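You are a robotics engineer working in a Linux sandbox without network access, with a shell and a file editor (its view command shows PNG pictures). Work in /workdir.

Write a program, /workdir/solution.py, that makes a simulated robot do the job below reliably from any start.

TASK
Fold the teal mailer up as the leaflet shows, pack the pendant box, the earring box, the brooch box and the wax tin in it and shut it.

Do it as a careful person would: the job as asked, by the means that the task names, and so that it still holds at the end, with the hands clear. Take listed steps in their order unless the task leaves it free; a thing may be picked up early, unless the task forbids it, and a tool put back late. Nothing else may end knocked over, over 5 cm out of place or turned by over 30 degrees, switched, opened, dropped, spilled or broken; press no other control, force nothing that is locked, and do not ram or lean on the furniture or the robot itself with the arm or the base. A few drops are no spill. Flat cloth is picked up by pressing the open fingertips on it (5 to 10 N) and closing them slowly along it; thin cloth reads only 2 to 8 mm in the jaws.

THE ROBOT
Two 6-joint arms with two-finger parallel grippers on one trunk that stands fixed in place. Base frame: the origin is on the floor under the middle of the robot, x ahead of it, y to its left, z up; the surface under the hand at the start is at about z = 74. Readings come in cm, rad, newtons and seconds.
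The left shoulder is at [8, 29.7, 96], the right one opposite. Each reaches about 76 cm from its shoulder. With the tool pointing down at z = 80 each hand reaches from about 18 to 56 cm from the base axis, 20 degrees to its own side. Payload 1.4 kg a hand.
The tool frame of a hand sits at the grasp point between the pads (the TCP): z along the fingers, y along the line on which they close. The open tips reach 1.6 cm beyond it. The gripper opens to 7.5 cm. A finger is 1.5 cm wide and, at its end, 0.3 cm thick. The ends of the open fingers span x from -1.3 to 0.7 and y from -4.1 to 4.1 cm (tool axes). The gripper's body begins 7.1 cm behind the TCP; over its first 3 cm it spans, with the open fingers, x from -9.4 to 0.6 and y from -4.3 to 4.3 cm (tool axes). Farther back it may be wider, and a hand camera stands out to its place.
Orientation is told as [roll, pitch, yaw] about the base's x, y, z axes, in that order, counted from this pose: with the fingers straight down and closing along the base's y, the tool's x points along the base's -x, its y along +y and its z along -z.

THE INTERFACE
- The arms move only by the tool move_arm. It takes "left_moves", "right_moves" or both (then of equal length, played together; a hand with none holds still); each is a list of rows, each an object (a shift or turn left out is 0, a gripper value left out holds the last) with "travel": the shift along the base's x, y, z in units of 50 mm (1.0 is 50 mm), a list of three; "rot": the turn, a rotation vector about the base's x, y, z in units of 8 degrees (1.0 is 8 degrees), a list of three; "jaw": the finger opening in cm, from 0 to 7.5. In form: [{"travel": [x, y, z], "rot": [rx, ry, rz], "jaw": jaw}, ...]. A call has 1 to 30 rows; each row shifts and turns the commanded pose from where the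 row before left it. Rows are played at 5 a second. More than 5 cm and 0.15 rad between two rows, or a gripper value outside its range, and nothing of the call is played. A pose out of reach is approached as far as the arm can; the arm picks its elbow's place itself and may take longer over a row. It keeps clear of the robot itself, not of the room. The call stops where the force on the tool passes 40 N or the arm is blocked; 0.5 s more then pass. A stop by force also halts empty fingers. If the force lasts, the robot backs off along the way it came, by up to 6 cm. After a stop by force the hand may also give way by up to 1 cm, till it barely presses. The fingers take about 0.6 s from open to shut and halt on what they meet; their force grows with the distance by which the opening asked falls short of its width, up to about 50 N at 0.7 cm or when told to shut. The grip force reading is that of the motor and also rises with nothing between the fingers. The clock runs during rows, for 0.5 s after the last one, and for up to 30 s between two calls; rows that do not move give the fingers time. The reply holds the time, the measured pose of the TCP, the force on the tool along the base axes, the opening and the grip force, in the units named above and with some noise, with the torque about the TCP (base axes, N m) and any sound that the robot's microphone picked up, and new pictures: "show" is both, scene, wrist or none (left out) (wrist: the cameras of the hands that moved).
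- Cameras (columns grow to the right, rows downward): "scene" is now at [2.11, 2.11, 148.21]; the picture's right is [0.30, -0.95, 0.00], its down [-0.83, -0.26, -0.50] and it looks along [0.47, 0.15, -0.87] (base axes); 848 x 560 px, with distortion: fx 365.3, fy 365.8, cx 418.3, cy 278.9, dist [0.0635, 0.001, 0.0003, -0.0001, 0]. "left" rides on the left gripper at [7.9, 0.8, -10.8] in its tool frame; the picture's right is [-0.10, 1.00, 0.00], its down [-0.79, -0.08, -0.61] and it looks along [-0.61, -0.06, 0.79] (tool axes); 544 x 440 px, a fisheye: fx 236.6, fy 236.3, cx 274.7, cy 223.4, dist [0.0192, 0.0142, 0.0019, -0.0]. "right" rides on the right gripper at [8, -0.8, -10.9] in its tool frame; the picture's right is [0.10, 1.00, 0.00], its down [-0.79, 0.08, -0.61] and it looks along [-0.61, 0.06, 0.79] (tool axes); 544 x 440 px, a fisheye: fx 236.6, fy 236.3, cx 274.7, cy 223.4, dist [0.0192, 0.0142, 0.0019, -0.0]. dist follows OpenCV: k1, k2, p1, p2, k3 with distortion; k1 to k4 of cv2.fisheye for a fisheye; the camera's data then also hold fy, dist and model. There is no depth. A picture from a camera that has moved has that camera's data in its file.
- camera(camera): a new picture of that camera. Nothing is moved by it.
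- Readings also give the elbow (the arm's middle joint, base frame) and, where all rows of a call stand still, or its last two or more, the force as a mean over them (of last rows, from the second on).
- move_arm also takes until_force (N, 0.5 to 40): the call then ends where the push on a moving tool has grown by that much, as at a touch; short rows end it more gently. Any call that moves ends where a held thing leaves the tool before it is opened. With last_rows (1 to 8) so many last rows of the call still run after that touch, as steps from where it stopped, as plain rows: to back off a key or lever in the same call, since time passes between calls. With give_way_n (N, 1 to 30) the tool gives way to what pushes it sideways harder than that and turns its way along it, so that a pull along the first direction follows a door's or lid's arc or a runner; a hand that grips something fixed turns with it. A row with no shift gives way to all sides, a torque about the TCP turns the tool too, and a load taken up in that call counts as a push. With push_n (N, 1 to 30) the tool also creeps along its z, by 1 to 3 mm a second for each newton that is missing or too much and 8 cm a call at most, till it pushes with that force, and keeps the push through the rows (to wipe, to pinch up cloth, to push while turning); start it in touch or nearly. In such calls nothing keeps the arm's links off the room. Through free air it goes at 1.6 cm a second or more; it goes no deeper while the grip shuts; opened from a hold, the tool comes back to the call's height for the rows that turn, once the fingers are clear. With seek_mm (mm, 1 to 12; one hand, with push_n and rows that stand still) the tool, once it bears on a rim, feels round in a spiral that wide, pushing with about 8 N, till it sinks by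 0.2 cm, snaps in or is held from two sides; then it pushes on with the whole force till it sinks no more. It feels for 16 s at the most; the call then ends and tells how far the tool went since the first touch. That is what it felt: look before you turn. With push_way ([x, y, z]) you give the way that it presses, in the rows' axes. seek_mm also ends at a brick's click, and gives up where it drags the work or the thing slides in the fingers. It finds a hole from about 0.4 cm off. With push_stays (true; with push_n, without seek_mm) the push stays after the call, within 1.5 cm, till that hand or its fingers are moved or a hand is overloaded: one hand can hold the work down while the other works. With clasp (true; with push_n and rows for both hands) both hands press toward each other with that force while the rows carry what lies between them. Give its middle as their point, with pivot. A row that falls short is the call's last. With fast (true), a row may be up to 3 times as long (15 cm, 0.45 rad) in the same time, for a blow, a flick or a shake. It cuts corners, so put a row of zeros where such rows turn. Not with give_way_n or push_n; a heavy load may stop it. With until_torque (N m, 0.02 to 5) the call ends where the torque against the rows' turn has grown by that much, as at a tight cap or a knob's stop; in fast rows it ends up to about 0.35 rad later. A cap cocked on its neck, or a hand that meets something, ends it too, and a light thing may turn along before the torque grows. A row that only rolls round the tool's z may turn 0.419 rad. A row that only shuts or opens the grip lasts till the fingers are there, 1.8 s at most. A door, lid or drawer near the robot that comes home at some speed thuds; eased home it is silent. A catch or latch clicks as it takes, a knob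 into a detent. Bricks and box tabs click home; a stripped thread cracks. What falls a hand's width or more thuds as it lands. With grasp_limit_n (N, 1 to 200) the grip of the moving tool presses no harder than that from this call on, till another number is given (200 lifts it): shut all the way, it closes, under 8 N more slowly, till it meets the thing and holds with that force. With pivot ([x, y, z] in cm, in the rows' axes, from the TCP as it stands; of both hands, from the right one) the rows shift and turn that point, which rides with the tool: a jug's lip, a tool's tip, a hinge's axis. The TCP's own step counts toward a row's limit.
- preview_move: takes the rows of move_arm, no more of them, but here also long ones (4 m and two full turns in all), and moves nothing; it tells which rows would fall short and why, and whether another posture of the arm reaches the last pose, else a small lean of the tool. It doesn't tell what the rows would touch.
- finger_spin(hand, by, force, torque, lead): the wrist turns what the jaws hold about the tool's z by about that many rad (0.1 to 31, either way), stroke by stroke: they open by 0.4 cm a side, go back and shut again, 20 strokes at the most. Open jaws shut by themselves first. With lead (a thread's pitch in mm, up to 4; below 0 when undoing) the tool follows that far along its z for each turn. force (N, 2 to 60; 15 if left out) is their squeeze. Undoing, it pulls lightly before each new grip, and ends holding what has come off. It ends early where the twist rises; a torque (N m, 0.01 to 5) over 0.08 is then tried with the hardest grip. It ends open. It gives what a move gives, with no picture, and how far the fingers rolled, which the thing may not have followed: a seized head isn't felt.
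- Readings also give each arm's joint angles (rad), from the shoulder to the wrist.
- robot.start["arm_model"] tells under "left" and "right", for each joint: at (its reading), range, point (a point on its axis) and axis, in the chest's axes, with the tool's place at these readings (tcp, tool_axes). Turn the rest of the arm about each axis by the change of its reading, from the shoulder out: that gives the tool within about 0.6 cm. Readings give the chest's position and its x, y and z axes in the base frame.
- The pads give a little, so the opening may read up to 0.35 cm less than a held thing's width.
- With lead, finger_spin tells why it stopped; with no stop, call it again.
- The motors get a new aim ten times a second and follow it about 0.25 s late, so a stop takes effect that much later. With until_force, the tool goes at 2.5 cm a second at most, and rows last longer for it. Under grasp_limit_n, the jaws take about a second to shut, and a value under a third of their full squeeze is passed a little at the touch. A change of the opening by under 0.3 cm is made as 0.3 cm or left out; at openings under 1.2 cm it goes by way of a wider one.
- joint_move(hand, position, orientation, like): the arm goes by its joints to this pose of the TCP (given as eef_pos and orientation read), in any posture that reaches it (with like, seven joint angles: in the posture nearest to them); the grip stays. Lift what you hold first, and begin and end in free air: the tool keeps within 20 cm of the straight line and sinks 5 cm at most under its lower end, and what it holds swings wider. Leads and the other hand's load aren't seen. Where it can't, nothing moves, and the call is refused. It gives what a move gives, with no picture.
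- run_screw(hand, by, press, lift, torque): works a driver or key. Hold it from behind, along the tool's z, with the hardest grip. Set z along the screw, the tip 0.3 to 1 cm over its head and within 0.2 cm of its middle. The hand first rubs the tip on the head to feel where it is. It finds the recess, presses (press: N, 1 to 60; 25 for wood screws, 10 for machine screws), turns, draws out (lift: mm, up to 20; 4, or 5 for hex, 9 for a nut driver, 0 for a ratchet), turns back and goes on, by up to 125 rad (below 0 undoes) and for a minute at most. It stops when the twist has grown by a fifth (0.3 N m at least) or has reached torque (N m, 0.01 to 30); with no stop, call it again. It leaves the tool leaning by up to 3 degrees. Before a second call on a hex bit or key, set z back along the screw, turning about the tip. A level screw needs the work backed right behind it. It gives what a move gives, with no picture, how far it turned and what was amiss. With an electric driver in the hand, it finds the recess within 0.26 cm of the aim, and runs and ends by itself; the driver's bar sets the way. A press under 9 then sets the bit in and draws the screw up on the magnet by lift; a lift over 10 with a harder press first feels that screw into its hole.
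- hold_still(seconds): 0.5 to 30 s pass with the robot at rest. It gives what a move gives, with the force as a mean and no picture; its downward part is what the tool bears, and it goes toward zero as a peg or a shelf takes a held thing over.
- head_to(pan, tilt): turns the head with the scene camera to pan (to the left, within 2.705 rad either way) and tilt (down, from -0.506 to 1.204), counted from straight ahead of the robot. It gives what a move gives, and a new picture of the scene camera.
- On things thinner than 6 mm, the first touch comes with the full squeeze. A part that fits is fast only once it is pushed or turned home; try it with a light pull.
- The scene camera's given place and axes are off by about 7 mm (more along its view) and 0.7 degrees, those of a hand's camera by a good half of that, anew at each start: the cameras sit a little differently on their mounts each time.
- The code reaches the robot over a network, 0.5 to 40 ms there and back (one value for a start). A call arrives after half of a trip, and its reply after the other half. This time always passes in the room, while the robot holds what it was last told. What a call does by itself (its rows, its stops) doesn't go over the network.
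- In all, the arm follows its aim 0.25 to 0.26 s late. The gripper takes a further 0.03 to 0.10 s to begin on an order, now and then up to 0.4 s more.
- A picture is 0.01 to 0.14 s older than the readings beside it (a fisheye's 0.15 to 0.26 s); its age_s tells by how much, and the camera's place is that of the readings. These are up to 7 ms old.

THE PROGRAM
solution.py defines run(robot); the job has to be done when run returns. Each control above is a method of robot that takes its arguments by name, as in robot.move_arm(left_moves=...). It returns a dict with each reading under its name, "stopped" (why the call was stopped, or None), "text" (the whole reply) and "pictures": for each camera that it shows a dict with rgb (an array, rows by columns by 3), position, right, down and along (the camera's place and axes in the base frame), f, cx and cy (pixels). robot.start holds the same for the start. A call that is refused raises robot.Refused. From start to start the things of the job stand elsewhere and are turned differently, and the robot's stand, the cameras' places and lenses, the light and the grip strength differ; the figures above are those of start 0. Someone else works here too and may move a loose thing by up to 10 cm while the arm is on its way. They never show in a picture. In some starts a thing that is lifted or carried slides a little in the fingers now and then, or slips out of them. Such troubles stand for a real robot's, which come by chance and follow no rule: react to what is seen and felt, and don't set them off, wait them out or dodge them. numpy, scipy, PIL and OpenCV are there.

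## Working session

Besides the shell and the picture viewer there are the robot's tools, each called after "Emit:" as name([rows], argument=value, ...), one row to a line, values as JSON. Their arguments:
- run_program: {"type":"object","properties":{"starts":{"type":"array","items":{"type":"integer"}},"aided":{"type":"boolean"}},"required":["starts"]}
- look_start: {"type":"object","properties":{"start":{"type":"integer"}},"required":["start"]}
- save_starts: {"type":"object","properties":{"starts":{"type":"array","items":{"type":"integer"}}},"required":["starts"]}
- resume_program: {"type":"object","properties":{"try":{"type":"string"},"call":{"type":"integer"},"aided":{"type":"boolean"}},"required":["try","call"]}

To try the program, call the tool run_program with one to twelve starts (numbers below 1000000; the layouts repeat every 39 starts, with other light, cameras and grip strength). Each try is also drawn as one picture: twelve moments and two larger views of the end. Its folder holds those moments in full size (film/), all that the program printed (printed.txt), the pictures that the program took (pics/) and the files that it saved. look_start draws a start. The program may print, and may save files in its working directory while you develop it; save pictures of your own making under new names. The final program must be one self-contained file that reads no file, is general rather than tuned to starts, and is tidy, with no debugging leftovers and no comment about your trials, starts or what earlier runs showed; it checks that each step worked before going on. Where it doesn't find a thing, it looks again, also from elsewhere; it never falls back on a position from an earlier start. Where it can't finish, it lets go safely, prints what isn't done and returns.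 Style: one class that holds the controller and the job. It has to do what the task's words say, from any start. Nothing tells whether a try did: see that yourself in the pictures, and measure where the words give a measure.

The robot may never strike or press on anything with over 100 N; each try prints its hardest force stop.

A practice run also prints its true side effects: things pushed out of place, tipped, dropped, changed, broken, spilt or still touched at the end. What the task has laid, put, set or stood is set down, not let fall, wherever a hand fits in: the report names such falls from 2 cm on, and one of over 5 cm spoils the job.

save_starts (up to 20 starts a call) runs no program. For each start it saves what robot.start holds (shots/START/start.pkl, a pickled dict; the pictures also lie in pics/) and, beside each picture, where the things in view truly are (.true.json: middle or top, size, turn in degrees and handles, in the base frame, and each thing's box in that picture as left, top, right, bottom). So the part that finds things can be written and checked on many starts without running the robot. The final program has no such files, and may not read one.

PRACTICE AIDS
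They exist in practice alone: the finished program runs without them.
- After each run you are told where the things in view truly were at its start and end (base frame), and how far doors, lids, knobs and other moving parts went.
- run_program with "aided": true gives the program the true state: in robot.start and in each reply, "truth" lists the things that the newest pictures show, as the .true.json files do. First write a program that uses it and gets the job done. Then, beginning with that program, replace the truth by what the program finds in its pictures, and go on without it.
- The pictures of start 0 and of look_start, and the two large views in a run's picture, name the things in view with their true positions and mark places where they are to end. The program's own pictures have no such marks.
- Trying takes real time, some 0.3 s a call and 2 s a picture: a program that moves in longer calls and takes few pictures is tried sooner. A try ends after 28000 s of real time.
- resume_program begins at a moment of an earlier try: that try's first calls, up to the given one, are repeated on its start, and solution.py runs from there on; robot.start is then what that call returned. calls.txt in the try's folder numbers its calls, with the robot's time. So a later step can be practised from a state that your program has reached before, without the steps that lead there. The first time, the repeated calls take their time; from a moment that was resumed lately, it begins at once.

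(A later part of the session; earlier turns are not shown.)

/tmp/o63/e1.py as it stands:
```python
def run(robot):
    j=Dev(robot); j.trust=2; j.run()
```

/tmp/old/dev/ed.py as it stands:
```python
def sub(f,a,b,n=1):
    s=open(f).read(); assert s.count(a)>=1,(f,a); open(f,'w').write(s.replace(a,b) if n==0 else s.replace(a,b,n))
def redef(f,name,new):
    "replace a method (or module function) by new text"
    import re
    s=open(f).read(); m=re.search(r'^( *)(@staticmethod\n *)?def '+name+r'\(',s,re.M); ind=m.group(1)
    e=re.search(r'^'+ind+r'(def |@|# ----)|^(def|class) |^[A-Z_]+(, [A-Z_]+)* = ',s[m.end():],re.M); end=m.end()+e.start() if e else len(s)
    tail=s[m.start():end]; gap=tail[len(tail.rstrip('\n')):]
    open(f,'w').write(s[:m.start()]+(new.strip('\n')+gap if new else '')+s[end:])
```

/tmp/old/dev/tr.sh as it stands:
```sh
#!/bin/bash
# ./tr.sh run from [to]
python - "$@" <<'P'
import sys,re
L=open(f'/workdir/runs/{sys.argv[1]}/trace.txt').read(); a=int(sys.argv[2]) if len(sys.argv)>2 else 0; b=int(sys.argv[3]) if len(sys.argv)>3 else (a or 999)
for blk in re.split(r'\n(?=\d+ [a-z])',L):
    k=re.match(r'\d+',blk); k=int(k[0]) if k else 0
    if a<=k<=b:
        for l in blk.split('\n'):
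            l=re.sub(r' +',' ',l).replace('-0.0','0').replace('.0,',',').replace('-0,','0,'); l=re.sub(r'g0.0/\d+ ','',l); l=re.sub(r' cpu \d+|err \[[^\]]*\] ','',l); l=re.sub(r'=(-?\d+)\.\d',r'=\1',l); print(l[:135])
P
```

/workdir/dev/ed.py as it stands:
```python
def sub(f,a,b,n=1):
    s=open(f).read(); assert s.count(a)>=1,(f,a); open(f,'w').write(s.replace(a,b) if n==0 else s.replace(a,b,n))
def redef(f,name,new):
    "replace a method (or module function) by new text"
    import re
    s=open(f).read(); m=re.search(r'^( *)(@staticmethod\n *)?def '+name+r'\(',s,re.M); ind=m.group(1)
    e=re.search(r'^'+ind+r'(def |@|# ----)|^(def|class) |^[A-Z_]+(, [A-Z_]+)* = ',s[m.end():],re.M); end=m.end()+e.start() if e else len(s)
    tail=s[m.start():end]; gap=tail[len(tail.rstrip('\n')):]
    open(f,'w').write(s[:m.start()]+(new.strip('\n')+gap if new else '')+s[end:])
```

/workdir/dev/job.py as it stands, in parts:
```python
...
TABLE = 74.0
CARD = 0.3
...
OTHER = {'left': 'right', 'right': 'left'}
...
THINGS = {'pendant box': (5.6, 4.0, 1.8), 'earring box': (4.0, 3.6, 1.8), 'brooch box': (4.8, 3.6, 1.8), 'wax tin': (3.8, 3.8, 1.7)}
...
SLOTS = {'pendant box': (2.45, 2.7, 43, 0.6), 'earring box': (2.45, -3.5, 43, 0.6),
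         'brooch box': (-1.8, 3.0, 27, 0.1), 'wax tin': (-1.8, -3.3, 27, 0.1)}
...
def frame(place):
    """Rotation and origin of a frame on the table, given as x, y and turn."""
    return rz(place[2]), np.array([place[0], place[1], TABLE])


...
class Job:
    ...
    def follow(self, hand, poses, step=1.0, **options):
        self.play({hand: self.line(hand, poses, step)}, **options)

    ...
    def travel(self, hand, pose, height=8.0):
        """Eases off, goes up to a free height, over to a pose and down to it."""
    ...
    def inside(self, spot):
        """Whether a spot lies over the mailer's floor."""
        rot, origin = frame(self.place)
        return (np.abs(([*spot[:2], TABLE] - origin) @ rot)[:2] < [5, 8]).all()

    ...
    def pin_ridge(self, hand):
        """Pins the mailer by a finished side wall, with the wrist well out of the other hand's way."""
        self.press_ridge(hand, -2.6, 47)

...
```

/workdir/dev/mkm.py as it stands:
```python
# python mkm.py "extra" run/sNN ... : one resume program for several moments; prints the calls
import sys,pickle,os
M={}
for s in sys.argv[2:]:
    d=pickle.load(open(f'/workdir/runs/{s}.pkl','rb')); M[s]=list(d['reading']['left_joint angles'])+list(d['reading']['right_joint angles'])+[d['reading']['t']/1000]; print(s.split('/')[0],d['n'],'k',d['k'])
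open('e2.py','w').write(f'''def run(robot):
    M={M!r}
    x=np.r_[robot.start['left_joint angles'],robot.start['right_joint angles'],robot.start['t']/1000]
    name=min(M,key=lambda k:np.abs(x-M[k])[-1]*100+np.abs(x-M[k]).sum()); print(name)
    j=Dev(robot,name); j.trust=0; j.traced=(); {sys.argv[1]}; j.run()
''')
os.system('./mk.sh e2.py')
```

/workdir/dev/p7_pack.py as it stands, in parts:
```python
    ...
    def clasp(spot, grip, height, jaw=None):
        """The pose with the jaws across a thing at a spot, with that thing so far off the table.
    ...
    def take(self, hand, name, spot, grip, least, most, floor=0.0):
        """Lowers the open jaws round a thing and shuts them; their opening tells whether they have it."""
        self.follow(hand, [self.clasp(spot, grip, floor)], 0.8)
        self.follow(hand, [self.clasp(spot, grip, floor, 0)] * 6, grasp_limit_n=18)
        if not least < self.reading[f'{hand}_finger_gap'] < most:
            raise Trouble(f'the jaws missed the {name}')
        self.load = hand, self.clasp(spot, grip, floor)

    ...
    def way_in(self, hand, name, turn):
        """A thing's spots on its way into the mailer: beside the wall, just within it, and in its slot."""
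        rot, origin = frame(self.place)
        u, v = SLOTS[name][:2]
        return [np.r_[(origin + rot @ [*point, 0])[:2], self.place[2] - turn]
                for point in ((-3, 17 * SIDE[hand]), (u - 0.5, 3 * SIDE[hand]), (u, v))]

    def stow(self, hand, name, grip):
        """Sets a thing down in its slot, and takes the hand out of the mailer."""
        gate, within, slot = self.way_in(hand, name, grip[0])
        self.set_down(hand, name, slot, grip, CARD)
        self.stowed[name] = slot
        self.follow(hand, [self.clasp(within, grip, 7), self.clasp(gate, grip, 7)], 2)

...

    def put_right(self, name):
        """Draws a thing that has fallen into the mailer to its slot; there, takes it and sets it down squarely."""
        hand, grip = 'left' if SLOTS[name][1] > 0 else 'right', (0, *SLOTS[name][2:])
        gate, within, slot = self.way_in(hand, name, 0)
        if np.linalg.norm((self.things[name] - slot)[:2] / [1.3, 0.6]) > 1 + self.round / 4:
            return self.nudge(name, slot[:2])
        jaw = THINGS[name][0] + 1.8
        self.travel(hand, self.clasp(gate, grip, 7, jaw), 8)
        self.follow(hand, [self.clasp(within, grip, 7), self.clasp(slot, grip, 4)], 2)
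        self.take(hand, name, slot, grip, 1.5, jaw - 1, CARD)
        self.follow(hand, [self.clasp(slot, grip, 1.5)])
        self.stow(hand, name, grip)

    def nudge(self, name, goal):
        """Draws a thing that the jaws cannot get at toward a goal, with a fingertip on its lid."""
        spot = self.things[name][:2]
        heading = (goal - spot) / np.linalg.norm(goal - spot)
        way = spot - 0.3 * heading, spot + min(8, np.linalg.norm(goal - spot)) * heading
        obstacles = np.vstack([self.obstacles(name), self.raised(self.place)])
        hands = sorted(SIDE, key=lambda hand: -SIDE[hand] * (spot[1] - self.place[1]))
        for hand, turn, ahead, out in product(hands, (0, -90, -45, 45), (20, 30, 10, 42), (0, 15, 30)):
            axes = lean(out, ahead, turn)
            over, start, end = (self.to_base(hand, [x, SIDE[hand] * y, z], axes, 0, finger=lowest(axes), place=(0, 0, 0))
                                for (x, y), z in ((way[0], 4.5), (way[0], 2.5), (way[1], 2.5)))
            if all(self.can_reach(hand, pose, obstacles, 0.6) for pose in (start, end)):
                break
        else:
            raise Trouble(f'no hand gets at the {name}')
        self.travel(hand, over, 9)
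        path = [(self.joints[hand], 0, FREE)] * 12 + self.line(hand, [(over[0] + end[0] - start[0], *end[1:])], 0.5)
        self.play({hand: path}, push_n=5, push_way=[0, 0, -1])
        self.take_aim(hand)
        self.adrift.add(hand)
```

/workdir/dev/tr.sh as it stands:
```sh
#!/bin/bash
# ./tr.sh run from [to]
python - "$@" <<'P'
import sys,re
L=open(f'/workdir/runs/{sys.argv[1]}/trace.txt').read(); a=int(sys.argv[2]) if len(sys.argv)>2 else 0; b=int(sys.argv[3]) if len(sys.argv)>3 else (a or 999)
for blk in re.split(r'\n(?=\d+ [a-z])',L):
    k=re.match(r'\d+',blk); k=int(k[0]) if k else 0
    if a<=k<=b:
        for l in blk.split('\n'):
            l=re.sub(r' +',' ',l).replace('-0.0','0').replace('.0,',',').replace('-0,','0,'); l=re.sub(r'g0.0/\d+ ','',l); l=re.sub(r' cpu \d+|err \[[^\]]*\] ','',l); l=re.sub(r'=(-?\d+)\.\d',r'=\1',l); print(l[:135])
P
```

```bash
cd /workdir/dev; r=$(ls ../runs | tail -1); ./tr.sh $r 1 60 | grep -v -E " pick|wrist|set_do|let_go| pack | travel" | cut -c1-200
```

```text
 480 take l 7.9,30.2,0.9 e-0.1,0,0.1 g7.5/0 F0,0,1 
 481 take l 7.9,30.2,0.8 e-0.1,0,0.1 g5.5/16 F0,0,0 
 TROUBLE let fall on purpose pack:1720
 [489] t861 P[42.3 0.5 0.8] | | BAD Rinner 90/85, earr [ 0.8 0.1 -0. ], broo [ 0.7 -0.2 -0.9], wax [-0.8 0.1 0. ] | fit 0.020
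23 put the fallen pendant box right
 493 nudge l 2.7,2.9,2.0 e0.1,0.2,-2.5 F-2,0,6 44.7 -1.1 0.0
 [498] t876 P[44.4 0.1 1.5] | | BAD Rinner 90/85, earr [ 0.8 0.1 -0.7], broo [ 0.7 -0.2 -1.1], wax [-0.8 0.1 0. ] | fit 0.020
24 draw the mailer into place #1
 500 hold_f l -5.2,2.9,3.7 e0,-0.1,0.1 g0.3/31 F0,-1,1 
 501 drag l -4.6,2.7,3.7 e0.5,-0.2,0.2 g0.3/31 F3,0,2 43.2 -1.1 -1.0
 [507] t895 P[42.9 0. -0. ] | | BAD Rinner 90/85, earr [0.8 0.1 0.7], broo [ 0.7 -0.2 -1.1], wax [-0.8 0.1 0. ] | fit 0.020
25 put the fallen pendant box right #1
 511 nudge l 2.8,2.9,2.0 e0.3,0.2,-2.5 F-4,2,6 45.4 -1.4 -3.0
 [516] t912 P[45.1 -0.3 -1.2] | | BAD Rinner 90/85, earr [ 0.8 0.1 -1.3], broo [ 0.7 -0.2 -0.6], wax [-0.8 0.1 0. ] | fit 0.020
26 draw the mailer into place #2
 518 hold_f r -5.2,3.1,3.5 e0,0.1,-0.1 g0.3/30 F-1,-1,-1 
 519 drag r -5,3,3.5 e0.2,0,-0.1 g0.3/31 F2,0,2 42.7 -1.2 -2.0
 [525] t931 P[42.4 -0.1 -0.3] | | BAD Rinner 90/85, earr [0.7 0.1 0.2], broo [ 0.7 -0.2 -1.1], wax [-0.7 0.1 0. ] | fit 0.020
27 put the fallen pendant box right #2
 529 nudge l 2.7,2.9,2.0 e0.1,0.2,-2.5 F-3,2,5 45.1 -1.7 4.0
 [534] t946 P[44.8 -0.6 5.3] | | BAD Rinner 90/85, earr [ 0.8 0.1 -0.2], broo [ 0.7 -0.2 -0.7], wax [-0.8 0.1 0. ] | fit 0.020
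28 draw the mailer into place #3
 536 hold_f r -5.1,3,3.4 e0,0.1,-0.2 g0.3/31 F-1,0,0 
 537 drag r -5.1,3,3.5 e0.1,0,-0.1 g0.3/30 F2,0,-0 42.5 -1.2 -1.0
 [543] t965 P[42.2 -0.2 0.2] | | BAD Rinner 90/85, earr [ 0.8 0.1 -2.8], broo [ 0.7 -0.2 -0.7], wax [-0.8 0.1 0. ] | fit 0.020
29 put the fallen pendant box right #3
 547 put_ri l 2,2.7,4.7 e-0.2,0,0 g7.4/0 F-2,2,2 
 549 take l 2.3,2.5,1.2 e0.1,-0.2,0.1 g7.4/0 F0,0,3 42.3 -0.9 -3.0
 551 take l 2.1,2.7,1.0 e-0.1,0,-0.1 g5.6/14 F0,0,0 
 553 put_ri l 2,2.7,2.0 e-0.2,0,-0.3 g5.6/15 F0,0,-1 
 559 stow l -3.3,17.1,7.6 e-0.1,0.1,-0.2 g6.5/0 F1,0,-1 
 [564] t987 P[42.1 -0. -1.4] | | BAD Rinner 90/85, earr [ 0.8 0.1 -0. ], broo [ 0.7 -0.2 -0.5], wax [-0.8 0.1 0. ] | fit 0.020
 569 take r 6.4,30.5,0.7 e0.2,0,0 g6.2/0 F0,-1,1 
 570 take r 6.3,30.6,0.7 e0.1,0.1,-0.1 g3.9/18 F1,0,0 
 TROUBLE let fall on purpose pack:1720
 [578] t1010 P[42.1 -0. -1.4] | | BAD Rinner 90/85, earr [ 1.3 -0.5 19.5], broo [ 0.7 -0.2 -1.4], wax [-0.8 0.1 0. ] | fit 0.020
31 put the fallen earring box right
 582 nudge r 3.7,3.5,4.0 e1.1,0,-0.6 F1,-1,3 
 [587] t1026 P[42.1 0.1 -1.4] | | BAD Rinner 90/85, earr [ 1.2 -0.5 -4.6], broo [ 0.7 -0.2 -0.4], wax [-0.8 0.1 0. ] | fit 0.020
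32 put the fallen earring box right #1
 591 nudge r 2.7,3.5,3.7 e0.1,0,-0.8 F-2,-2,1 
 [596] t1042 P[42.1 0.1 -1.4] | | BAD Rinner 90/85, earr [ 1.2 -0.5 -0.4], broo [ 0.7 -0.2 -2.1], wax [-0.8 0.1 0. ] | fit 0.020
33 put the fallen earring box right #2
 600 nudge r 2.7,3.6,3.7 e0.2,0.1,-0.9 F-1,-2,-0 
 [605] t1058 P[42.1 0.1 -1.4] | | BAD Rinner 90/85, earr [ 1.1 -0.5 -22.9], broo [ 0.7 -0.2 -0.3], wax [-0.8 0.1 0. ] | fit 0.020
34 put the fallen earring box right #3
 609 nudge r 2.5,3.7,3.7 e-0.1,0.2,-0.9 F-2,-1,1 
 [614] t1074 P[42.1 0.1 -1.4] | | BAD Rinner 90/85, earr [ 0.9 -0.4 -88.4], broo [ 0.7 -0.2 -1. ], wax [-0.8 0.1 0. ] | fit 0.020
35 put the fallen earring box right #4
 618 nudge r 2.7,3.7,3.5 e0.2,0.2,-1.1 F-2,-2,1 
 [623] t1090 P[42.1 0.1 -1.4] | | BAD Rinner 90/85, earr [ 1. -0.3 0.3], broo [ 0.7 -0.2 -0.7], wax [-0.7 0.1 0. ] | fit 0.020
36 put the fallen earring box right #5
 TROUBLE no hand gets at the earring box put_right:1441 > nudge:1463
 [627] t1093 P[42.1 0.1 -1.4] | | BAD Rinner 90/85, earr [ 1. -0.3 1. ], broo [ 0.7 -0.2 -0.9], wax [-0.8 0.1 0. ] | fit 0.020
 632 take r -3.3,30.7,0.6 e-0.1,-0.2,0 g7.0/0 F0,0,2 
 633 take r -3.4,30.7,0.6 e-0.1,-0.2,-0.1 g4.8/17 F0,0,-1 
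 TROUBLE let fall on purpose pack:1720
 [641] t1115 P[42.1 0.1 -1.4] | | BAD Rinner 90/85, pend [ 0.7 0.6 36.7], earr [ 1. -0.2 26.8], wax [-0.8 0.1 0. ] | fit 0.020
38 put the fallen brooch box right
 645 nudge r -1.4,-2.7,3.3 e0,0.3,-1.4 F-2,-3,5 43.7 0.5 -8.0
 [650] t1131 P[43.3 1.6 -6.6] | | BAD Rinner 90/85, pend [ 0.6 0.4 15.5], earr [ 1.1 -0.1 2.6], wax [-0.8 0.1 0. ] | fit 0.020
39 draw the mailer into place #4
 652 hold_f l -5.3,2.9,3.4 e-0.1,0,-0.2 g0.3/31 F1,-1,0 
 653 drag l -5.1,3.1,3.5 e0,0.1,-0.1 g0.3/30 F3,1,1 42.7 -0.8 -2.0
 [659] t1150 P[42.3 0.3 -0. ] | | BAD Rinner 90/85, pend [ 0.6 0.4 13.8], earr [ 1. -0.3 -6.2], wax [-0.8 0.1 0. ] | fit 0.020
40 put the fallen brooch box right #1
 663 nudge r -1.4,-3.1,3.2 e0.3,0.4,-1.4 F-2,-3,4 44.3 1.3 -7.0
 [668] t1166 P[43.9 2.4 -5.5] | | BAD Rinner 90/85, pend [ 0.6 0.2 14.1], earr [ 1.2 -0. -3.2], wax [-0.8 0.1 0. ] | fit 0.020
41 draw the mailer into place #5
 670 hold_f l -5.2,3,3.3 e-0.1,0,-0.3 g0.3/31 F-1,1,-0 
 671 drag l -5.2,3.1,3.3 e0,0.1,-0.3 g0.3/31 F-1,0,1 42.5 -0.8 -1.0
 [677] t1185 P[42.2 0.3 0.1] | | BAD Rinner 90/85, pend [ 0.4 0.4 14.8], earr [ 1.2 -0.2 -6.8], wax [-0.8 0.1 0. ] | fit 0.020
42 put the fallen brooch box right #2
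 681 nudge l -1.4,2.5,3.0 e0.2,-0.5,-1.6 F-1,-4,7 44.2 0.9 -7.0
 [686] t1201 P[43.8 2.1 -5.4] | | BAD Rinner 90/85, pend [ 0.5 0.3 13.5], earr [ 1. -0.1 -0.1], wax [-0.8 0.1 0. ] | fit 0.020
43 draw the mailer into place #6
 688 hold_f l -5.1,2.9,3.5 e0.1,0,-0.1 g0.3/31 F-1,1,-0 
 689 drag l -4.8,3,3.6 e0.3,0.1,0.0 g0.3/30 F2,0,2 42.9 -0.8 -2.0
 [695] t1220 P[42.6 0.3 -0.1] | front=90 | BAD Rinner 90/85, pend [ 0.5 0.3 17.6], earr [ 0.9 -0.2 -5.5], wax [-0.8 0.1 0. ] | fit 0.02
44 put the fallen brooch box right #3
 699 nudge l -1.3,2,3.1 e0.3,-1,-1.4 F-2,-5,7 44.4 0.7 -4.0
 [704] t1237 P[44.1 1.9 -2.2] | | BAD Rinner 90/85, pend [ 0.6 0.3 16.5], earr [ 1.1 -0.1 -2.6], wax [-0.9 0.1 0. ] | fit 0.020
45 draw the mailer into place #7
 706 hold_f l -5.3,3.1,3.7 e-0.1,0.1,0.1 g0.3/30 F-1,1,1 
 707 drag l -5.2,3.1,3.7 e-0.1,0.1,0.1 g0.3/31 F2,-2,1 42.5 -0.9 -1.0
 [713] t1256 P[42.2 0.2 0.4] | | BAD Rinner 90/85, pend [ 0.6 0.4 15.3], earr [ 1. -0.2 -9. ], wax [-0.8 0.1 0. ] | fit 0.020
46 put the fallen brooch box right #4
 717 nudge l -1.5,2.4,3.0 e0.1,-0.6,-1.6 F-1,-4,8 44.1 0.9 -7.0
 [722] t1272 P[43.7 2. -5.5] | | BAD Rinner 90/85, pend [ 0.5 0.3 14.1], earr [ 1.1 0. -1. ], wax [-0.8 0.1 0. ] | fit 0.020
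47 draw the mailer into place #8
 724 hold_f l -5.3,3,3.5 e-0.2,0,-0.1 g0.3/31 F0,0,-0 
 725 drag l -5.2,3,3.6 e-0.1,0,0 g0.3/31 F-2,2,0 42.5 -0.9 -1.0
 [731] t1291 P[42.2 0.1 0.3] | | BAD Rinner 90/85, pend [ 0.6 0.3 14. ], earr [ 1.1 -0.2 -10.2], wax [-0.8 0.1 0. ] | fit 0.020
48 put the fallen brooch box right #5
 735 nudge l -1.2,2.4,3.1 e0.5,-0.6,-1.5 F0,-3,7 44.3 1.1 -4.0
 [740] t1307 P[43.9 2.2 -2.6] | | BAD Rinner 90/85, pend [ 0.6 0.4 13. ], earr [ 0.9 -0.1 -4.4], wax [-0.8 0.1 0. ] | fit 0.020
49 draw the mailer into place #9
 742 hold_f l -5.1,2.8,3.6 e0,-0.2,0.0 g0.3/31 F0,0,-0 
 743 drag l -4.8,2.9,3.7 e0.3,-0.1,0.1 g0.3/30 F2,0,0 42.9 -0.8 -2.0
 [749] t1326 P[42.6 0.3 -0.1] | | BAD Rinner 90/85, pend [ 0.5 0.3 13.8], earr [ 1.1 -0.2 -8.1], wax [-0.8 0.1 0. ] | fit 0.020
 754 take l -0.5,26.3,0.7 e0.1,-0.4,0.1 g6.0/0 F1,1,1 
 755 take l -0.5,26.3,0.6 e0.1,-0.3,0 g3.7/15 F-1,0,-0 
 TROUBLE let fall on purpose pack:1720
 [763] t1348 P[42.6 0.3 -0.1] | | BAD Rinner 90/85, pend [ 0.5 0.3 15.2], earr [ 1.2 -0.3 -8.4], wax [-0.7 0. 0. ] | fit 0.020
 768 take l -2.9,25.5,0.8 e0.2,-0.3,0.2 g6.0/0 F0,1,1 
 769 take l -3,25.5,0.8 e0.1,-0.3,0.1 g3.7/16 F0,1,0 
 774 stow l -2.6,16.7,7.7 e0.1,-0.3,0.1 g4.6/0 F2,-1,-1 
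 [779] t1376 P[42.6 -0.2 0.7] | | BAD Rinner 90/85, earr [ -0.1 0.1 -75.6] | fit 0.020
```

```bash
cd /workdir/dev; python - <<'P'
from ed import *
redef('p7_pack.py','put_right','''    def put_right(self, name):
        """Takes a thing that has fallen into the mailer, and sets it down squarely in its slot."""
        rot, origin = frame(self.place)
        u, v, _ = ([*self.things[name][:2], TABLE] - origin) @ rot
        if abs(v) > 7.3 - THINGS[name][0] / 2 and self.round % 3 < 2:       # no finger fits between it and the wall
            return self.nudge(name, self.place[:2])
        hand = 'left' if v > 0 else 'right'
        spot = np.r_[(origin + rot @ [np.clip(u, -2.2, 2.6), np.clip(v, -3.6, 3.6), 0])[:2], self.place[2]]
        grip, final = (0, np.interp(u, [-1.8, 2.45], [27, 43]), np.interp(u, [-1.8, 2.45], [0.1, 0.6])), (0, *SLOTS[name][2:])
        gate, _, slot = self.way_in(hand, name, 0)
        self.travel(hand, self.clasp(gate, grip, 7, min(7.5, THINGS[name][0] + 2.4)), 8)
        self.follow(hand, [self.clasp(spot, grip, 7)], 2)
        self.take(hand, name, spot, grip, 1.4, 6.3, CARD)
        self.follow(hand, [self.clasp(spot, grip, 3), self.clasp(slot, final, 3)])
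        self.stow(hand, name, final)
''')
sub('p7_pack.py',"""product(hands, (0, -90, -45, 45), (20, 30, 10, 42), (0, 15, 30)):""","""product(hands, (-90, -45, 0), (10, 20, 30, 42), (20, 0)):""")
sub('p7_pack.py',"""        self.travel(hand, over, 9)
""","""        if self.inside(spot):
            self.pin_ridge(OTHER[hand])
        self.travel(hand, over, 9)
""")
sub('p7_pack.py',"min(8, np.linalg.norm(goal - spot)) * heading","4 * heading")
sub('p7_pack.py',"way = spot - 0.3 * heading,","way = spot - 0.4 * heading,")
sub('p7_pack.py',"((way[0], 4.5), (way[0], 2.5), (way[1], 2.5))","((way[0], 6), (way[0], 2.5), (way[1], 2.5))")
sub('p7_pack.py',"FREE)] * 12 + self.line","FREE)] * 16 + self.line")
P
python mkm.py "$(cat /tmp/x.txt)" 108_start118/s21 108_start122/s21 108_start140/s21 108_start155/s23
```

```text
108_start118 510 k 21
108_start122 475 k 21
108_start140 500 k 21
108_start155 474 k 23
```

Emit:
resume_program(try="108_start122", call=475, aided=true)

```text
start 122: the program ran to its end; ended at 1129 s after 192 calls; force stops 0; side effects: pendant box was let fall 3 cm into its place; earring box was let fall 4 cm into its place; picture: runs/121_start122/film.png
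truly, at the start (base frame, cm): teal mailer middle [44.4, -5.0, 74.1], turned -74.0 degrees; pendant box middle [61.9, 18.3, 74.9], turned -108.0 degrees; teal mailer inside top [44.8, -4.9, 74.3], turned -74.0 degrees; earring box middle [66.7, -18.6, 74.9], turned -125.0 degrees; brooch box middle [54.9, -29.5, 74.9], turned -48.0 degrees; wax tin middle [42.9, 25.8, 74.8], turned -141.0 degrees; teal mailer left front ear middle [34.1, 3.2, 74.1], turned to -0.0 degrees (shut 90.0, open 0.0); teal mailer left inner wall middle [39.7, 11.7, 74.1], turned to -0.0 degrees (shut 90.0, open 0.0); teal mailer left wall top middle [40.5, 8.9, 74.1], turned to -0.0 degrees (shut 90.0, open 0.0); teal mailer front wall middle [36.9, -7.1, 74.1], turned to 0.0 degrees (shut 90.0, open 0.0); teal mailer right front ear middle [39.9, -17.4, 74.1], turned to -0.0 degrees (shut 90.0, open 0.0); teal mailer left outer wall middle [41.3, 6.0, 74.1], turned to -0.0 degrees (shut 90.0, open 0.0); teal mailer right outer wall middle [47.5, -16.1, 74.1], turned to -0.0 degrees (shut 90.0, open 0.0); teal mailer right wall top middle [48.3, -19.0, 74.1], turned to -0.0 degrees (shut 90.0, open 0.0); teal mailer left back ear middle [48.9, 7.3, 74.1], turned to 0.0 degrees (shut 90.0, open 0.0); teal mailer right inner wall middle [49.1, -21.8, 74.1], turned to -0.0 degrees (shut 90.0, open 0.0)
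truly, at the end (base frame, cm): teal mailer middle [42.2, -0.5, 74.1], turned -93.0 degrees; pendant box middle [42.4, 6.5, 77.1], turned -129.0 degrees; teal mailer inside top [42.6, -0.5, 74.3], turned -93.0 degrees; earring box middle [44.6, -4.4, 75.2], turned 86.0 degrees; brooch box middle [40.9, 1.9, 75.2], turned -91.0 degrees; wax tin middle [40.5, -3.6, 75.1], turned -144.0 degrees; teal mailer left lid wing middle [47.5, 8.8, 84.5], turned to 11.7 degrees (shut 90.0, open 0.0); teal mailer left wall top middle [42.6, 8.0, 79.4], turned to 91.6 degrees (shut 90.0, open 0.0); teal mailer right lid wing middle [47.0, -10.4, 84.5], turned to 0.2 degrees (shut 90.0, open 0.0); teal mailer right wall top middle [41.8, -9.0, 79.4], turned to 94.2 degrees (shut 90.0, open 0.0); teal mailer left outer wall middle [42.6, 8.3, 76.8], turned to 89.5 degrees (shut 90.0, open 0.0); teal mailer left inner wall middle [42.6, 7.6, 76.9], turned to 87.6 degrees (shut 90.0, open 0.0); teal mailer right outer wall middle [41.8, -9.4, 76.8], turned to 89.5 degrees (shut 90.0, open 0.0); teal mailer right inner wall middle [41.8, -8.6, 76.8], turned to 85.0 degrees (shut 90.0, open 0.0); teal mailer tuck flap middle [47.5, -0.8, 91.7], turned to -0.8 degrees (shut 90.0, open 0.0); teal mailer front wall middle [37.1, -0.3, 76.8], turned to 89.9 degrees (shut 90.0, open 0.0)
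truly, parts that move: teal mailer left front ear turns from 90 (shut) to 0 (open) degrees: -0 at the start, -0 to -0 on the way, -0 at the end; teal mailer left inner wall turns from 90 (shut) to 0 (open) degrees: -0 at the start, -0 to 87.6 on the way, 87.6 at the end; teal mailer left wall top turns from 90 (shut) to 0 (open) degrees: -0 at the start, -0 to 93.2 on the way, 91.6 at the end; teal mailer front wall turns from 90 (shut) to 0 (open) degrees: 0 at the start, 0 to 89.9 on the way, 89.9 at the end; teal mailer right front ear turns from 90 (shut) to 0 (open) degrees: -0 at the start, -0 to -0 on the way, -0 at the end; teal mailer left outer wall turns from 90 (shut) to 0 (open) degrees: -0 at the start, -0 to 89.5 on the way, 89.5 at the end; teal mailer right outer wall turns from 90 (shut) to 0 (open) degrees: -0 at the start, -0 to 89.5 on the way, 89.5 at the end; teal mailer right wall top turns from 90 (shut) to 0 (open) degrees: -0 at the start, -0 to 94.3 on the way, 94.2 at the end
108_start122/s21
While trying to pack the pendant box: let fall on purpose.
While trying to put the fallen pendant box right: no hand gets at the pendant box.
While trying to put the fallen pendant box right: no hand gets at the pendant box.
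While trying to put the fallen pendant box right: the jaws missed the pendant box.
While trying to put the fallen pendant box right: no hand gets at the pendant box.
While trying to put the fallen pendant box right: no hand gets at the pendant box.
While trying to put the fallen pendant box right: the jaws missed the pendant box.
While trying to pack the earring box: let fall on purpose.
While trying to pack the brooch box: let fall on purpose.
While trying to pack the wax tin: let fall on purpose.
Not done: fold the left wing in, and all that follows it (stop here).
```

```bash
cd /workdir/dev; r=$(ls ../runs | tail -1); ./tr.sh $r 1 60 | grep -v -E " pick|wrist|set_do|let_go| pack | travel| take . [-0-9.]*,[23][0-9]|bear" | sed 's/BAD Rinner 90.85, //' | cut -c1-200
```

```text
 TROUBLE let fall on purpose pack:1725
 [489] t860 P[42.3 0.5 0.8] | | pend [ 1.4 0.7 -84.2], earr [ 0.8 0. -1.8], broo [ 0.7 -0.2 -0.8], wax [-0.8 0.1 0. ]
23 put the fallen pendant box right
 TROUBLE no hand gets at the pendant box put_right:1441 > nudge:1466
 [493] t864 P[42.3 0.5 0.8] | | pend [ 1.4 0.6 -85. ], earr [ 0.8 0.1 -2. ], broo [ 0.7 -0.2 -0.1], wax [-0.8 0.1 0. 
24 put the fallen pendant box right #1
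 TROUBLE no hand gets at the pendant box put_right:1441 > nudge:1466
 [497] t867 P[42.3 0.5 0.8] | | pend [ 1.4 0.7 -84.2], earr [ 0.8 0.1 -0.7], broo [ 0.7 -0.2 -1.8], wax [-0.8 0.1 0. 
25 put the fallen pendant box right #2
 501 put_ri l 1.9,3.6,7.9 e-0.2,0,0.2 g7.5/0 F-1,2,0 
 503 take l 6,3.2,4.8 e3.9,-0.4,3.8 g7.5/0 F2,3,17 back=84 lid=-3 42.9 -0.7 1.0
 505 take l 5.9,2.3,4.8 e3.9,-1.3,3.8 F-2,2,17 43.2 -5.6 4.0
 TROUBLE the jaws missed the pendant box put_right:1448 > take:1371
 [511] t890 P[43.1 -1.8 10.8] | Ltop=92 | pend [ 2.1 0.1 81.3], earr [0.8 0.1 0.2], broo [ 0.7 -0.2 -0.7], wax [-0.8 
26 draw the mailer into place #1
 513 hold_f r -5,2.9,3.4 e0.2,0,-0.2 g0.3/31 F-1,-1,-1 43.7 -3.1 9.0
 514 drag r -5.1,2.9,3.4 e0.1,0,-0.2 g0.3/31 F3,0,1 42.6 -1.4 -2.0
 [520] t909 P[42.4 -0.3 -0.1] | | pend [ 1.4 0.5 -45.8], earr [ 0.8 0.1 -0.1], broo [ 0.7 -0.2 -0.7], wax [-0.8 0.1 0
27 put the fallen pendant box right #3
 TROUBLE no hand gets at the pendant box put_right:1441 > nudge:1466
 [524] t912 P[42.4 -0.3 -0.1] | | pend [ 1.4 0.5 -46. ], earr [ 0.8 0.1 -2.6], broo [ 0.7 -0.2 -0.8], wax [-0.8 0.1 0
28 put the fallen pendant box right #4
 TROUBLE no hand gets at the pendant box put_right:1441 > nudge:1466
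 [528] t915 P[42.4 -0.3 -0.1] | | pend [ 1.4 0.5 -45.8], earr [ 0.8 0.1 -0.2], broo [ 0.7 -0.2 -0.8], wax [-0.8 0.1 0
29 put the fallen pendant box right #5
 532 put_ri l 1.5,3.5,7.9 e0,-0.1,0.2 g7.5/0 F-1,1,1 
 534 take l 4.6,3.4,4.3 e3.1,-0.2,3.3 g7.5/0 F-4,1,23 back=84 42.8 -1.5 0.0
 536 take l 5.1,2.5,4.5 e3.6,-1.1,3.5 g0.1/0 F1,2,17 back=87 43.8 -5.8 0.0
 TROUBLE the jaws missed the pendant box put_right:1448 > take:1371
 [542] t938 P[42.8 -3.2 9.2] | | pend [ 1.8 0.3 -50. ], earr [ 0.8 0.1 -0.4], broo [ 0.7 -0.2 -0.4], wax [-0.8 0.1 0.
30 draw the mailer into place #2
 544 hold_f r -5.1,3,3.4 e0,0,-0.2 g0.3/31 F-2,-1,0 43.1 -4.3 8.0
 545 drag r -5.3,3.1,3.4 e-0.1,0.1,-0.2 g0.3/30 F0,0,0 42.4 -1.4 -1.0
 [551] t957 P[42.2 -0.3 -0.2] | | pend [ 1.4 0.5 -49.2], earr [ 0.8 0.1 -2.3], broo [ 0.7 -0.2 -0.5], wax [-0.8 0.1 0
 TROUBLE let fall on purpose pack:1725
 [565] t980 P[42.2 -0.3 -0.1] | | pend [ 1.5 0.5 -28.8], earr [ 1.3 -0.4 84.5], broo [ 0.7 -0.2 -0.9], wax [-0.8 0.1 
32 put the fallen earring box right
 575 nudge r 1.4,2.7,3.5 e0.5,0,-2.6 F0,-2,0 o -3.5,6.4,6.0 F0,0,16 
 [581] t1009 P[42.2 -0.3 -0.1] | | pend [ 1.4 0.5 -37.2], broo [ 0.7 -0.2 -0.8], wax [-0.8 0.1 0. ] | fit 0.020
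33 put the fallen earring box right #1
 585 put_ri r 0.6,3.2,8.0 e-0.1,0.1,0.3 g6.4/0 F-3,-2,0 
 587 take r 0.5,3.1,1.4 e-0.2,0,0.4 g6.4/0 F0,1,0 
 589 take r 0.5,3.2,1.3 e-0.2,0.1,0.3 g3.9/16 F0,0,0 
 591 put_ri r 2,3.5,4.0 e-0.2,0,0.2 g3.9/16 F0,0,1 
 597 stow r -3.4,17,8.0 e-0.1,0,0.2 g4.8/0 F2,1,-0 
 [602] t1033 P[42.2 -0.3 0.1] | | pend [ 1.5 0.5 -29.4], broo [ 0.7 -0.2 -0.7], wax [-0.7 0.1 0. ] | fit 0.020
 TROUBLE let fall on purpose pack:1725
 [616] t1055 P[42.2 -0.3 0.1] | | pend [ 1.5 0.5 -21.4], wax [-0.7 0.1 0. ] | fit 0.020
35 put the fallen brooch box right
 620 put_ri r -2,3.7,7.8 e-0.2,0.1,0.2 g7.2/0 F-2,-1,-0 
 622 take r -1.9,3.4,1.5 e0,-0.2,0.6 g7.2/0 F1,-1,2 42.3 -1.7 0.0
 624 take r -2,3.6,1.4 e-0.1,0,0.4 g4.7/17 F0,0,0 
 626 put_ri r -1.7,-3,3.9 e-0.3,0,0.3 g4.7/17 F2,3,-2 
 632 stow r -2.8,17,8.0 e-0.1,0,0.3 g5.6/0 F1,0,0 
 [637] t1080 P[42. 0.6 -1.3] | | pend [ 0.7 0.1 -34.1], wax [-0.8 0.1 0. ] | fit 0.020
 TROUBLE let fall on purpose pack:1725
 [651] t1102 P[42. 0.6 -1.3] | | pend [ 1.3 0.1 -34.6], wax [-0.7 0.1 0. ] | fit 0.020
 662 stow l -2.8,17,7.9 e-0.2,0,0.3 g4.5/0 F1,-1,-1 
 [667] t1129 P[42. 0.6 -1.3] | | pend [ 1.3 0. -43.7] | fit 0.020
```

```bash
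cd /workdir; ls; cd dev; ls; tar czf ../bak/dev_121.tgz *.py *.sh; cat mk.sh; cat devtail.py; cat e1.py
```

```text
bak
dev
pics
runs
shots
solution.py
start0
v.png
alldry.py
cam.py
cover.py
d.sh
devtail.py
dry.py
e0.py
e1.py
e2.py
e3.py
e4.py
e5.py
e6.py
e7.py
e8.py
e9.py
ed.py
far.py
geo.py
hs.py
job.py
kin.py
layouts.pkl
lg.sh
lib0.py
mk.sh
mklay.py
mkm.py
mkr.sh
p1_head.py
p2_arm.py
p3_cal.py
p4_see.py
p5_move.py
p6_fold.py
p7_pack.py
p8_shut.py
p9_main.py
rec.py
rng.py
sheet.py
t1.py
t2.py
t3.py
t4.py
tr.sh
v1.py
v2.py
v3.py
v4.py
v9.py
vall.py
vf.py
vis0.py
vis1.py
vk.py
vp.py
vst.py
vt.py
#!/bin/sh
cd /workdir/dev; cat p[0-9]_*.py > job.py; (cat job.py devtail.py $1; echo; echo "run=guarded(run)") > ../solution.py; python -c "compile(open('/workdir/solution.py').read(),'s','exec')"

import pickle, time, traceback
np.set_printoptions(precision=2, suppress=True, linewidth=200)
SHORT={'front wall':'front','back wall':'back','lid':'lid','tuck flap':'tuck'}
for _h in SIDE:
    for _a,_b in (('front ear',)*2,('back ear',)*2,('outer wall','outer'),('wall top','top'),('inner wall','inner'),('lid wing','wing')): SHORT[f'{_h} {_a}']=f'{_h} {_b}'
LOGF=open('log.txt','w',buffering=1)
TRF=open('trace.txt','w',buffering=1)
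def trace(*a): print(*a,file=TRF)
def log(*a): print(*a,file=LOGF); trace(*a)
short=lambda k:k.replace('left ','L').replace('right ','R').replace(' ear','E')
class Spy:
    def __init__(s,rb): s.rb=rb; s.start=rb.start; s.Refused=rb.Refused; s.n=0; s.T={}; s.fresh=set(); s.see(rb.start)
    def see(s,r):
        if 'truth' in r:
            s.fresh=set()
            for t in r['truth']:
                k=t['name'].replace('teal mailer ',''); k=SHORT.get(k,k); s.T[k]=t; s.fresh.add(k)
            if 'back' not in s.fresh and {'lid','teal mailer'}<=s.fresh:
                m=s.T['teal mailer']; d=rz(-m['yaw']-90)@np.subtract(s.T['lid']['centre'],m['centre']); l=s.T['lid']['now']
                s.T['back']=dict(now=round(np.degrees(np.arctan2(d[2],d[0]-5.15)-np.arctan2(4.98*sin(l),5.32+4.98*cos(l))),1),fake=1); s.fresh.add('back')
            ears=[s.T[k]['centre'][2]-74.15 for k in('left front ear','right front ear') if k in s.fresh]
            if 'front' not in s.fresh and ears and max(ears)<2.3:
                s.T['front']=dict(now=round(np.degrees(np.arcsin(max(ears)/2.75)),1),fake=1); s.fresh.add('front')
    def __getattr__(s,k):
        f=getattr(s.rb,k)
        def g(**kw):
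            r=f(**kw); s.n+=1; s.see(r)
            ex=[l[:150] for l in r['text'].split('\n') if l and not l.startswith(('stops so far','t:','left_','right_','chest','head','left joints','right joints'))] if k!='camera' else []
            if ex or r['stopped']:
                st=[x.name for x in traceback.extract_stack() if x.name not in('g','play','follow','stroke','<lambda>','attempt','run')]
                log(f'  [{s.n}]',st[-1],*(ex or [r['stopped']]),r['left_force'],r['right_force'])
            return r
        return g
class Dev(Job):
    trust=False; trace=False; stop_at=None; traced=()
    def __init__(s,robot,state=None):
        spy=Spy(robot); Job.__init__(s,spy); s.k=0; s.last={}
        if state:
            d=pickle.load(open('/workdir/runs/'+state+'.pkl','rb')); spy.n=d.pop('n'); spy.T.update(d.pop('T',{})); s.__dict__.update(d)
            for h in SIDE:
                was=s.read_pose(h); keep=s.reading; s.reading=robot.start; now=s.read_pose(h); s.reading=keep
                if np.linalg.norm(now[0]-was[0])>.3: log('aim shifted',h,(now[0]-was[0]).round(1)); s.aim[h]=(s.aim[h][0]+now[0]-was[0],now[1]@was[1].T@s.aim[h][1])
            s.reading=robot.start
    def set_up(s):
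        if s.table is None: Job.set_up(s)
    drops={}
    def pack(s,name):
        if name not in s.drops or not s.packing_grip(name,s.things[name]): return Job.pack(s,name)
        hand,grip=s.packing_grip(name,s.things[name]); s.pick(hand,name,grip)
        gate,over,slot=s.way_in(hand,name,grip[0])
        v=s.drops[name]*SIDE[hand]+s.place[1]; s.drops={k:x for k,x in s.drops.items() if k!=name}; at=gate+(over-gate)*(v-gate[1])/(over-gate)[1]
        s.follow(hand,[s.clasp(a,grip,h) for a,h in((gate,3.3),(gate,7.2),(at,7.2))],2); s.load=None
        s.follow(hand,[s.clasp(at,grip,7.2,7.5)]*3,grasp_limit_n=200); raise Trouble('let fall on purpose')
    def state(s):
        d={k:v for k,v in s.__dict__.items() if k not in('robot','fit','pics','union','trust','trace','traced','stop_at','drops') and not callable(v)}; d['n']=s.robot.n; d['T']=dict(s.robot.T)
        d['reading']={k:v for k,v in s.reading.items() if k not in('pictures','truth')}; return d
    def save(s,name): pickle.dump(s.state(),open(name+'.pkl','wb'))
    def A(s,*names):
        T=s.robot.T; return ' '.join(f"{short(k)}={T[k]['now']}" for k in names if k in s.robot.fresh)
    def tplace(s,fresh=None):
        T=s.robot.T; fresh=fresh or s.robot.fresh; m=T['teal mailer']; ang={k:T[k]['now'] for k in PANELS if k in T and 'now' in T[k]}; poses=fold(ang)
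        A=[[0,0]];B=[m['centre'][:2]]
        C={'front':(-7.82,0),'back':(7.81,0),'lid':(15.45,0),'tuck':(22.76,0),**{f'{h} {n}':(u,v*g) for h,g in SIDE.items() for n,u,v in(('outer',0,11.48),('top',0,14.47),('inner',0,17.4))}}
        for k,c in C.items():
            if k in fresh and 'fake' not in T[k] and PANELS[k][0] in fresh|{'floor'}: A.append((poses[k][0]@[*c,.15]+poses[k][1])[:2]); B.append(T[k]['centre'][:2])
        A=np.array(A);B=np.array(B); a=A-A.mean(0); b=B-B.mean(0)
        yaw=np.degrees(np.arctan2((a[:,0]*b[:,1]-a[:,1]*b[:,0]).sum(),(a*b).sum())) if len(A)>2 else m['yaw']+90
        return np.r_[m['centre'][:2],yaw]
    def note(s,h):
        names=[x.name for x in traceback.extract_stack()]
        if s.trace==2 and 'park' not in names: s.robot.camera(camera='scene'); fresh=s.robot.fresh
        else: fresh=set()
        if 'park' in names and 'let_go' not in names: return
        T=s.robot.T; seen=s.__dict__.setdefault('seen',{})
        ch=[k for k in PANELS if k in fresh and 'now' in T[k] and abs(T[k]['now']-seen.get(k,0))>1.5]
        for k in ch: seen[k]=T[k]['now']
        pl=()
        if 'teal mailer' in T:
            m=T['teal mailer']; pl=(*m['centre'][:2],m['yaw']+90); old=s.__dict__.get('pl',(0,0,0)); pl=s.__dict__.update(pl=pl) or pl if np.abs(np.subtract(pl,old)*[1,1,.15]).max()>.25 else ()
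        st=[x for x in traceback.extract_stack() if x.name not in('note','play','follow','stroke','sweep','reach')][-1]
        V=lambda a,n=1:','.join(f'{x:.{n}f}' for x in a); o=OTHER[h]; q=s.true_pose(h,s.joints[h]); t=s.hand_pose(h); lag=np.diag([1,SIDE[h],1])@rz(-s.place[2])@(t[0]+t[1]@TIP-q[0]-q[1]@TIP)
        trace(f" {s.robot.n} {st.name[:6]} {h[0]} {V(s.where(h))} e{V(lag)} g{s.reading[h+'_finger_gap']:.1f}/{s.reading[h+'_gripper_force']:.0f} F{V(s.reading[h+'_force'],0)}"+(f" o {V(s.where(o))} F{V(s.reading[o+'_force'],0)}" if s.push[o].any() else ''),s.A(*ch),*pl)
    def snap(s,cam='scene'):
        p=Job.snap(s,cam); s.__dict__.setdefault('pics',[]).append(p); s.__dict__.setdefault('union',set()).update(s.robot.fresh); s.pics=s.pics[-3:]
        return p
    def pack_pics(s,pics): return [{k:(cv2.imencode('.png',v)[1] if k=='rgb' else v) for k,v in p.items() if k not in('teal','wood','card','balanced')} for p in pics]
    def find_thing(s,p,name,near=(50,0),within=70):
        r=Job.find_thing(s,p,name,near,within)
        if within<10:
            t=s.robot.T.get(name); tr=None if t is None else np.r_[t['centre'][:2],t['yaw']]+s.off
            pickle.dump(dict(s.state(),pics=s.pack_pics([p]),name=name,near=near,got=r,true=tr),open(f'pick{s.k:02}.pkl','wb'))
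            log('  wrist',name,'was',near.round(1),'got',r if r is None else r.round(1),'true',tr if tr is None else tr.round(1))
        return r
    def look(s):
        s.union=set(); before=s.state(); before.update(place=s.place.copy(),angles=dict(s.angles),backdrop=dict(s.backdrop)); t=time.process_time(); err=None
        if s.trust==2:
            s.wait(0.5); [s.evidence(s.snap(c)) for c in('scene',*SIDE)]; s.misfit=0
        else:
            try: Job.look(s)
            except Trouble as e: err=e
        T=s.robot.T; U=s.union; tr={k:T[k]['now'] for k in CREASES if k in U}; tp=None; o=''
        if 'teal mailer' in U:
            tp=s.tplace(U)
            if 'off' not in s.__dict__: s.off=wrap(s.place-tp)
            tp=tp+s.off; o=f' err {wrap(s.place-tp).round(1)}'
        things={k:np.r_[T[k]['centre'][:2],T[k]['yaw']]+s.off for k in THINGS if k in U}
        rec=dict(before,pics=s.pack_pics(s.pics),true_angles=tr,true_place=tp,true_things=things,T=dict(T),got=(s.place.copy(),dict(s.angles),dict(s.things)))
        pickle.dump(rec,open(f'rec{s.k:02}.pkl','wb'))
        ch=[k for k in CREASES if abs(tr.get(k,s.angles[k])-s.last.get(k,0))>2.5]
        for k in ch: s.last[k]=tr.get(k,s.angles[k])
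        o+=' | '+' '.join(f'{short(k)}={s.last[k]:.0f}'+'?'*(k not in tr) for k in ch)
        if s.trust!=2:
            bad=[f'{short(k)} {s.angles[k]:.0f}/{tr[k]:.0f}' for k in tr if abs(tr[k]-s.angles[k])>5]
            if not s.packed:
                bad+=[f'{k[:4]} none' for k in THINGS if k not in s.things]
                bad+=[f'{k[:4]} {d.round(1)}' for k in things if k in s.things for d in [np.r_[(s.things[k]-things[k])[:2],((s.things[k]-things[k])[2]+90)%180-90 if k!='wax tin' else 0]] if (np.abs(d)>[.6,.6,8]).any()]
            if bad: o+=' | BAD '+', '.join(bad)
            o+=f' | fit {s.misfit:.3f} cpu {time.process_time()-t:.0f}'+(' FAILED' if err else '')
        if s.trust:
            s.place=tp; s.angles={**(before['angles'] if s.trust==2 else s.angles),**tr}; s.things.update(things)
        elif err: raise err
        s.save(f's{s.k:02}')
        log(f'   [{s.robot.n}] t{s.reading["t"]:.0f} P{s.place.round(1)}'+o)
    def attempt(s,what,action):
        if s.stop_at and (s.k>=s.stop_at if isinstance(s.stop_at,int) else s.stop_at in what): raise Trouble('stop here')
        s.k+=1; log(f'{s.k} {what}'+f' #{s.tries[what]}'*(s.tries[what]>0))
        def act():
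            try: action()
            except Trouble as e:
                log('  TROUBLE',str(e)[:110],' > '.join(f'{x.name}:{x.lineno}' for x in traceback.extract_tb(e.__traceback__)[2:5])); raise
        s.trace=1+any(k in what for k in s.traced); Job.attempt(s,what,act)
    def play(s,paths,**o):
        try: Job.play(s,paths,**o)
        finally:
            if s.trace and s.place is not None: s.note(next(iter(paths)))

def guarded(f):
    def run(robot):
        try: f(robot)
        except Trouble as e:
            tb=traceback.extract_tb(e.__traceback__); print('TROUBLE',str(e)[:90],' > '.join(f'{x.name}:{x.lineno}' for x in tb[1:]))
    return run
def run(robot):
    j=Dev(robot); j.trust=0; j.traced=('front wall','ear in','lift the left','lift the right','crease','roll','wing in','tuck','shut'); j.run()
```

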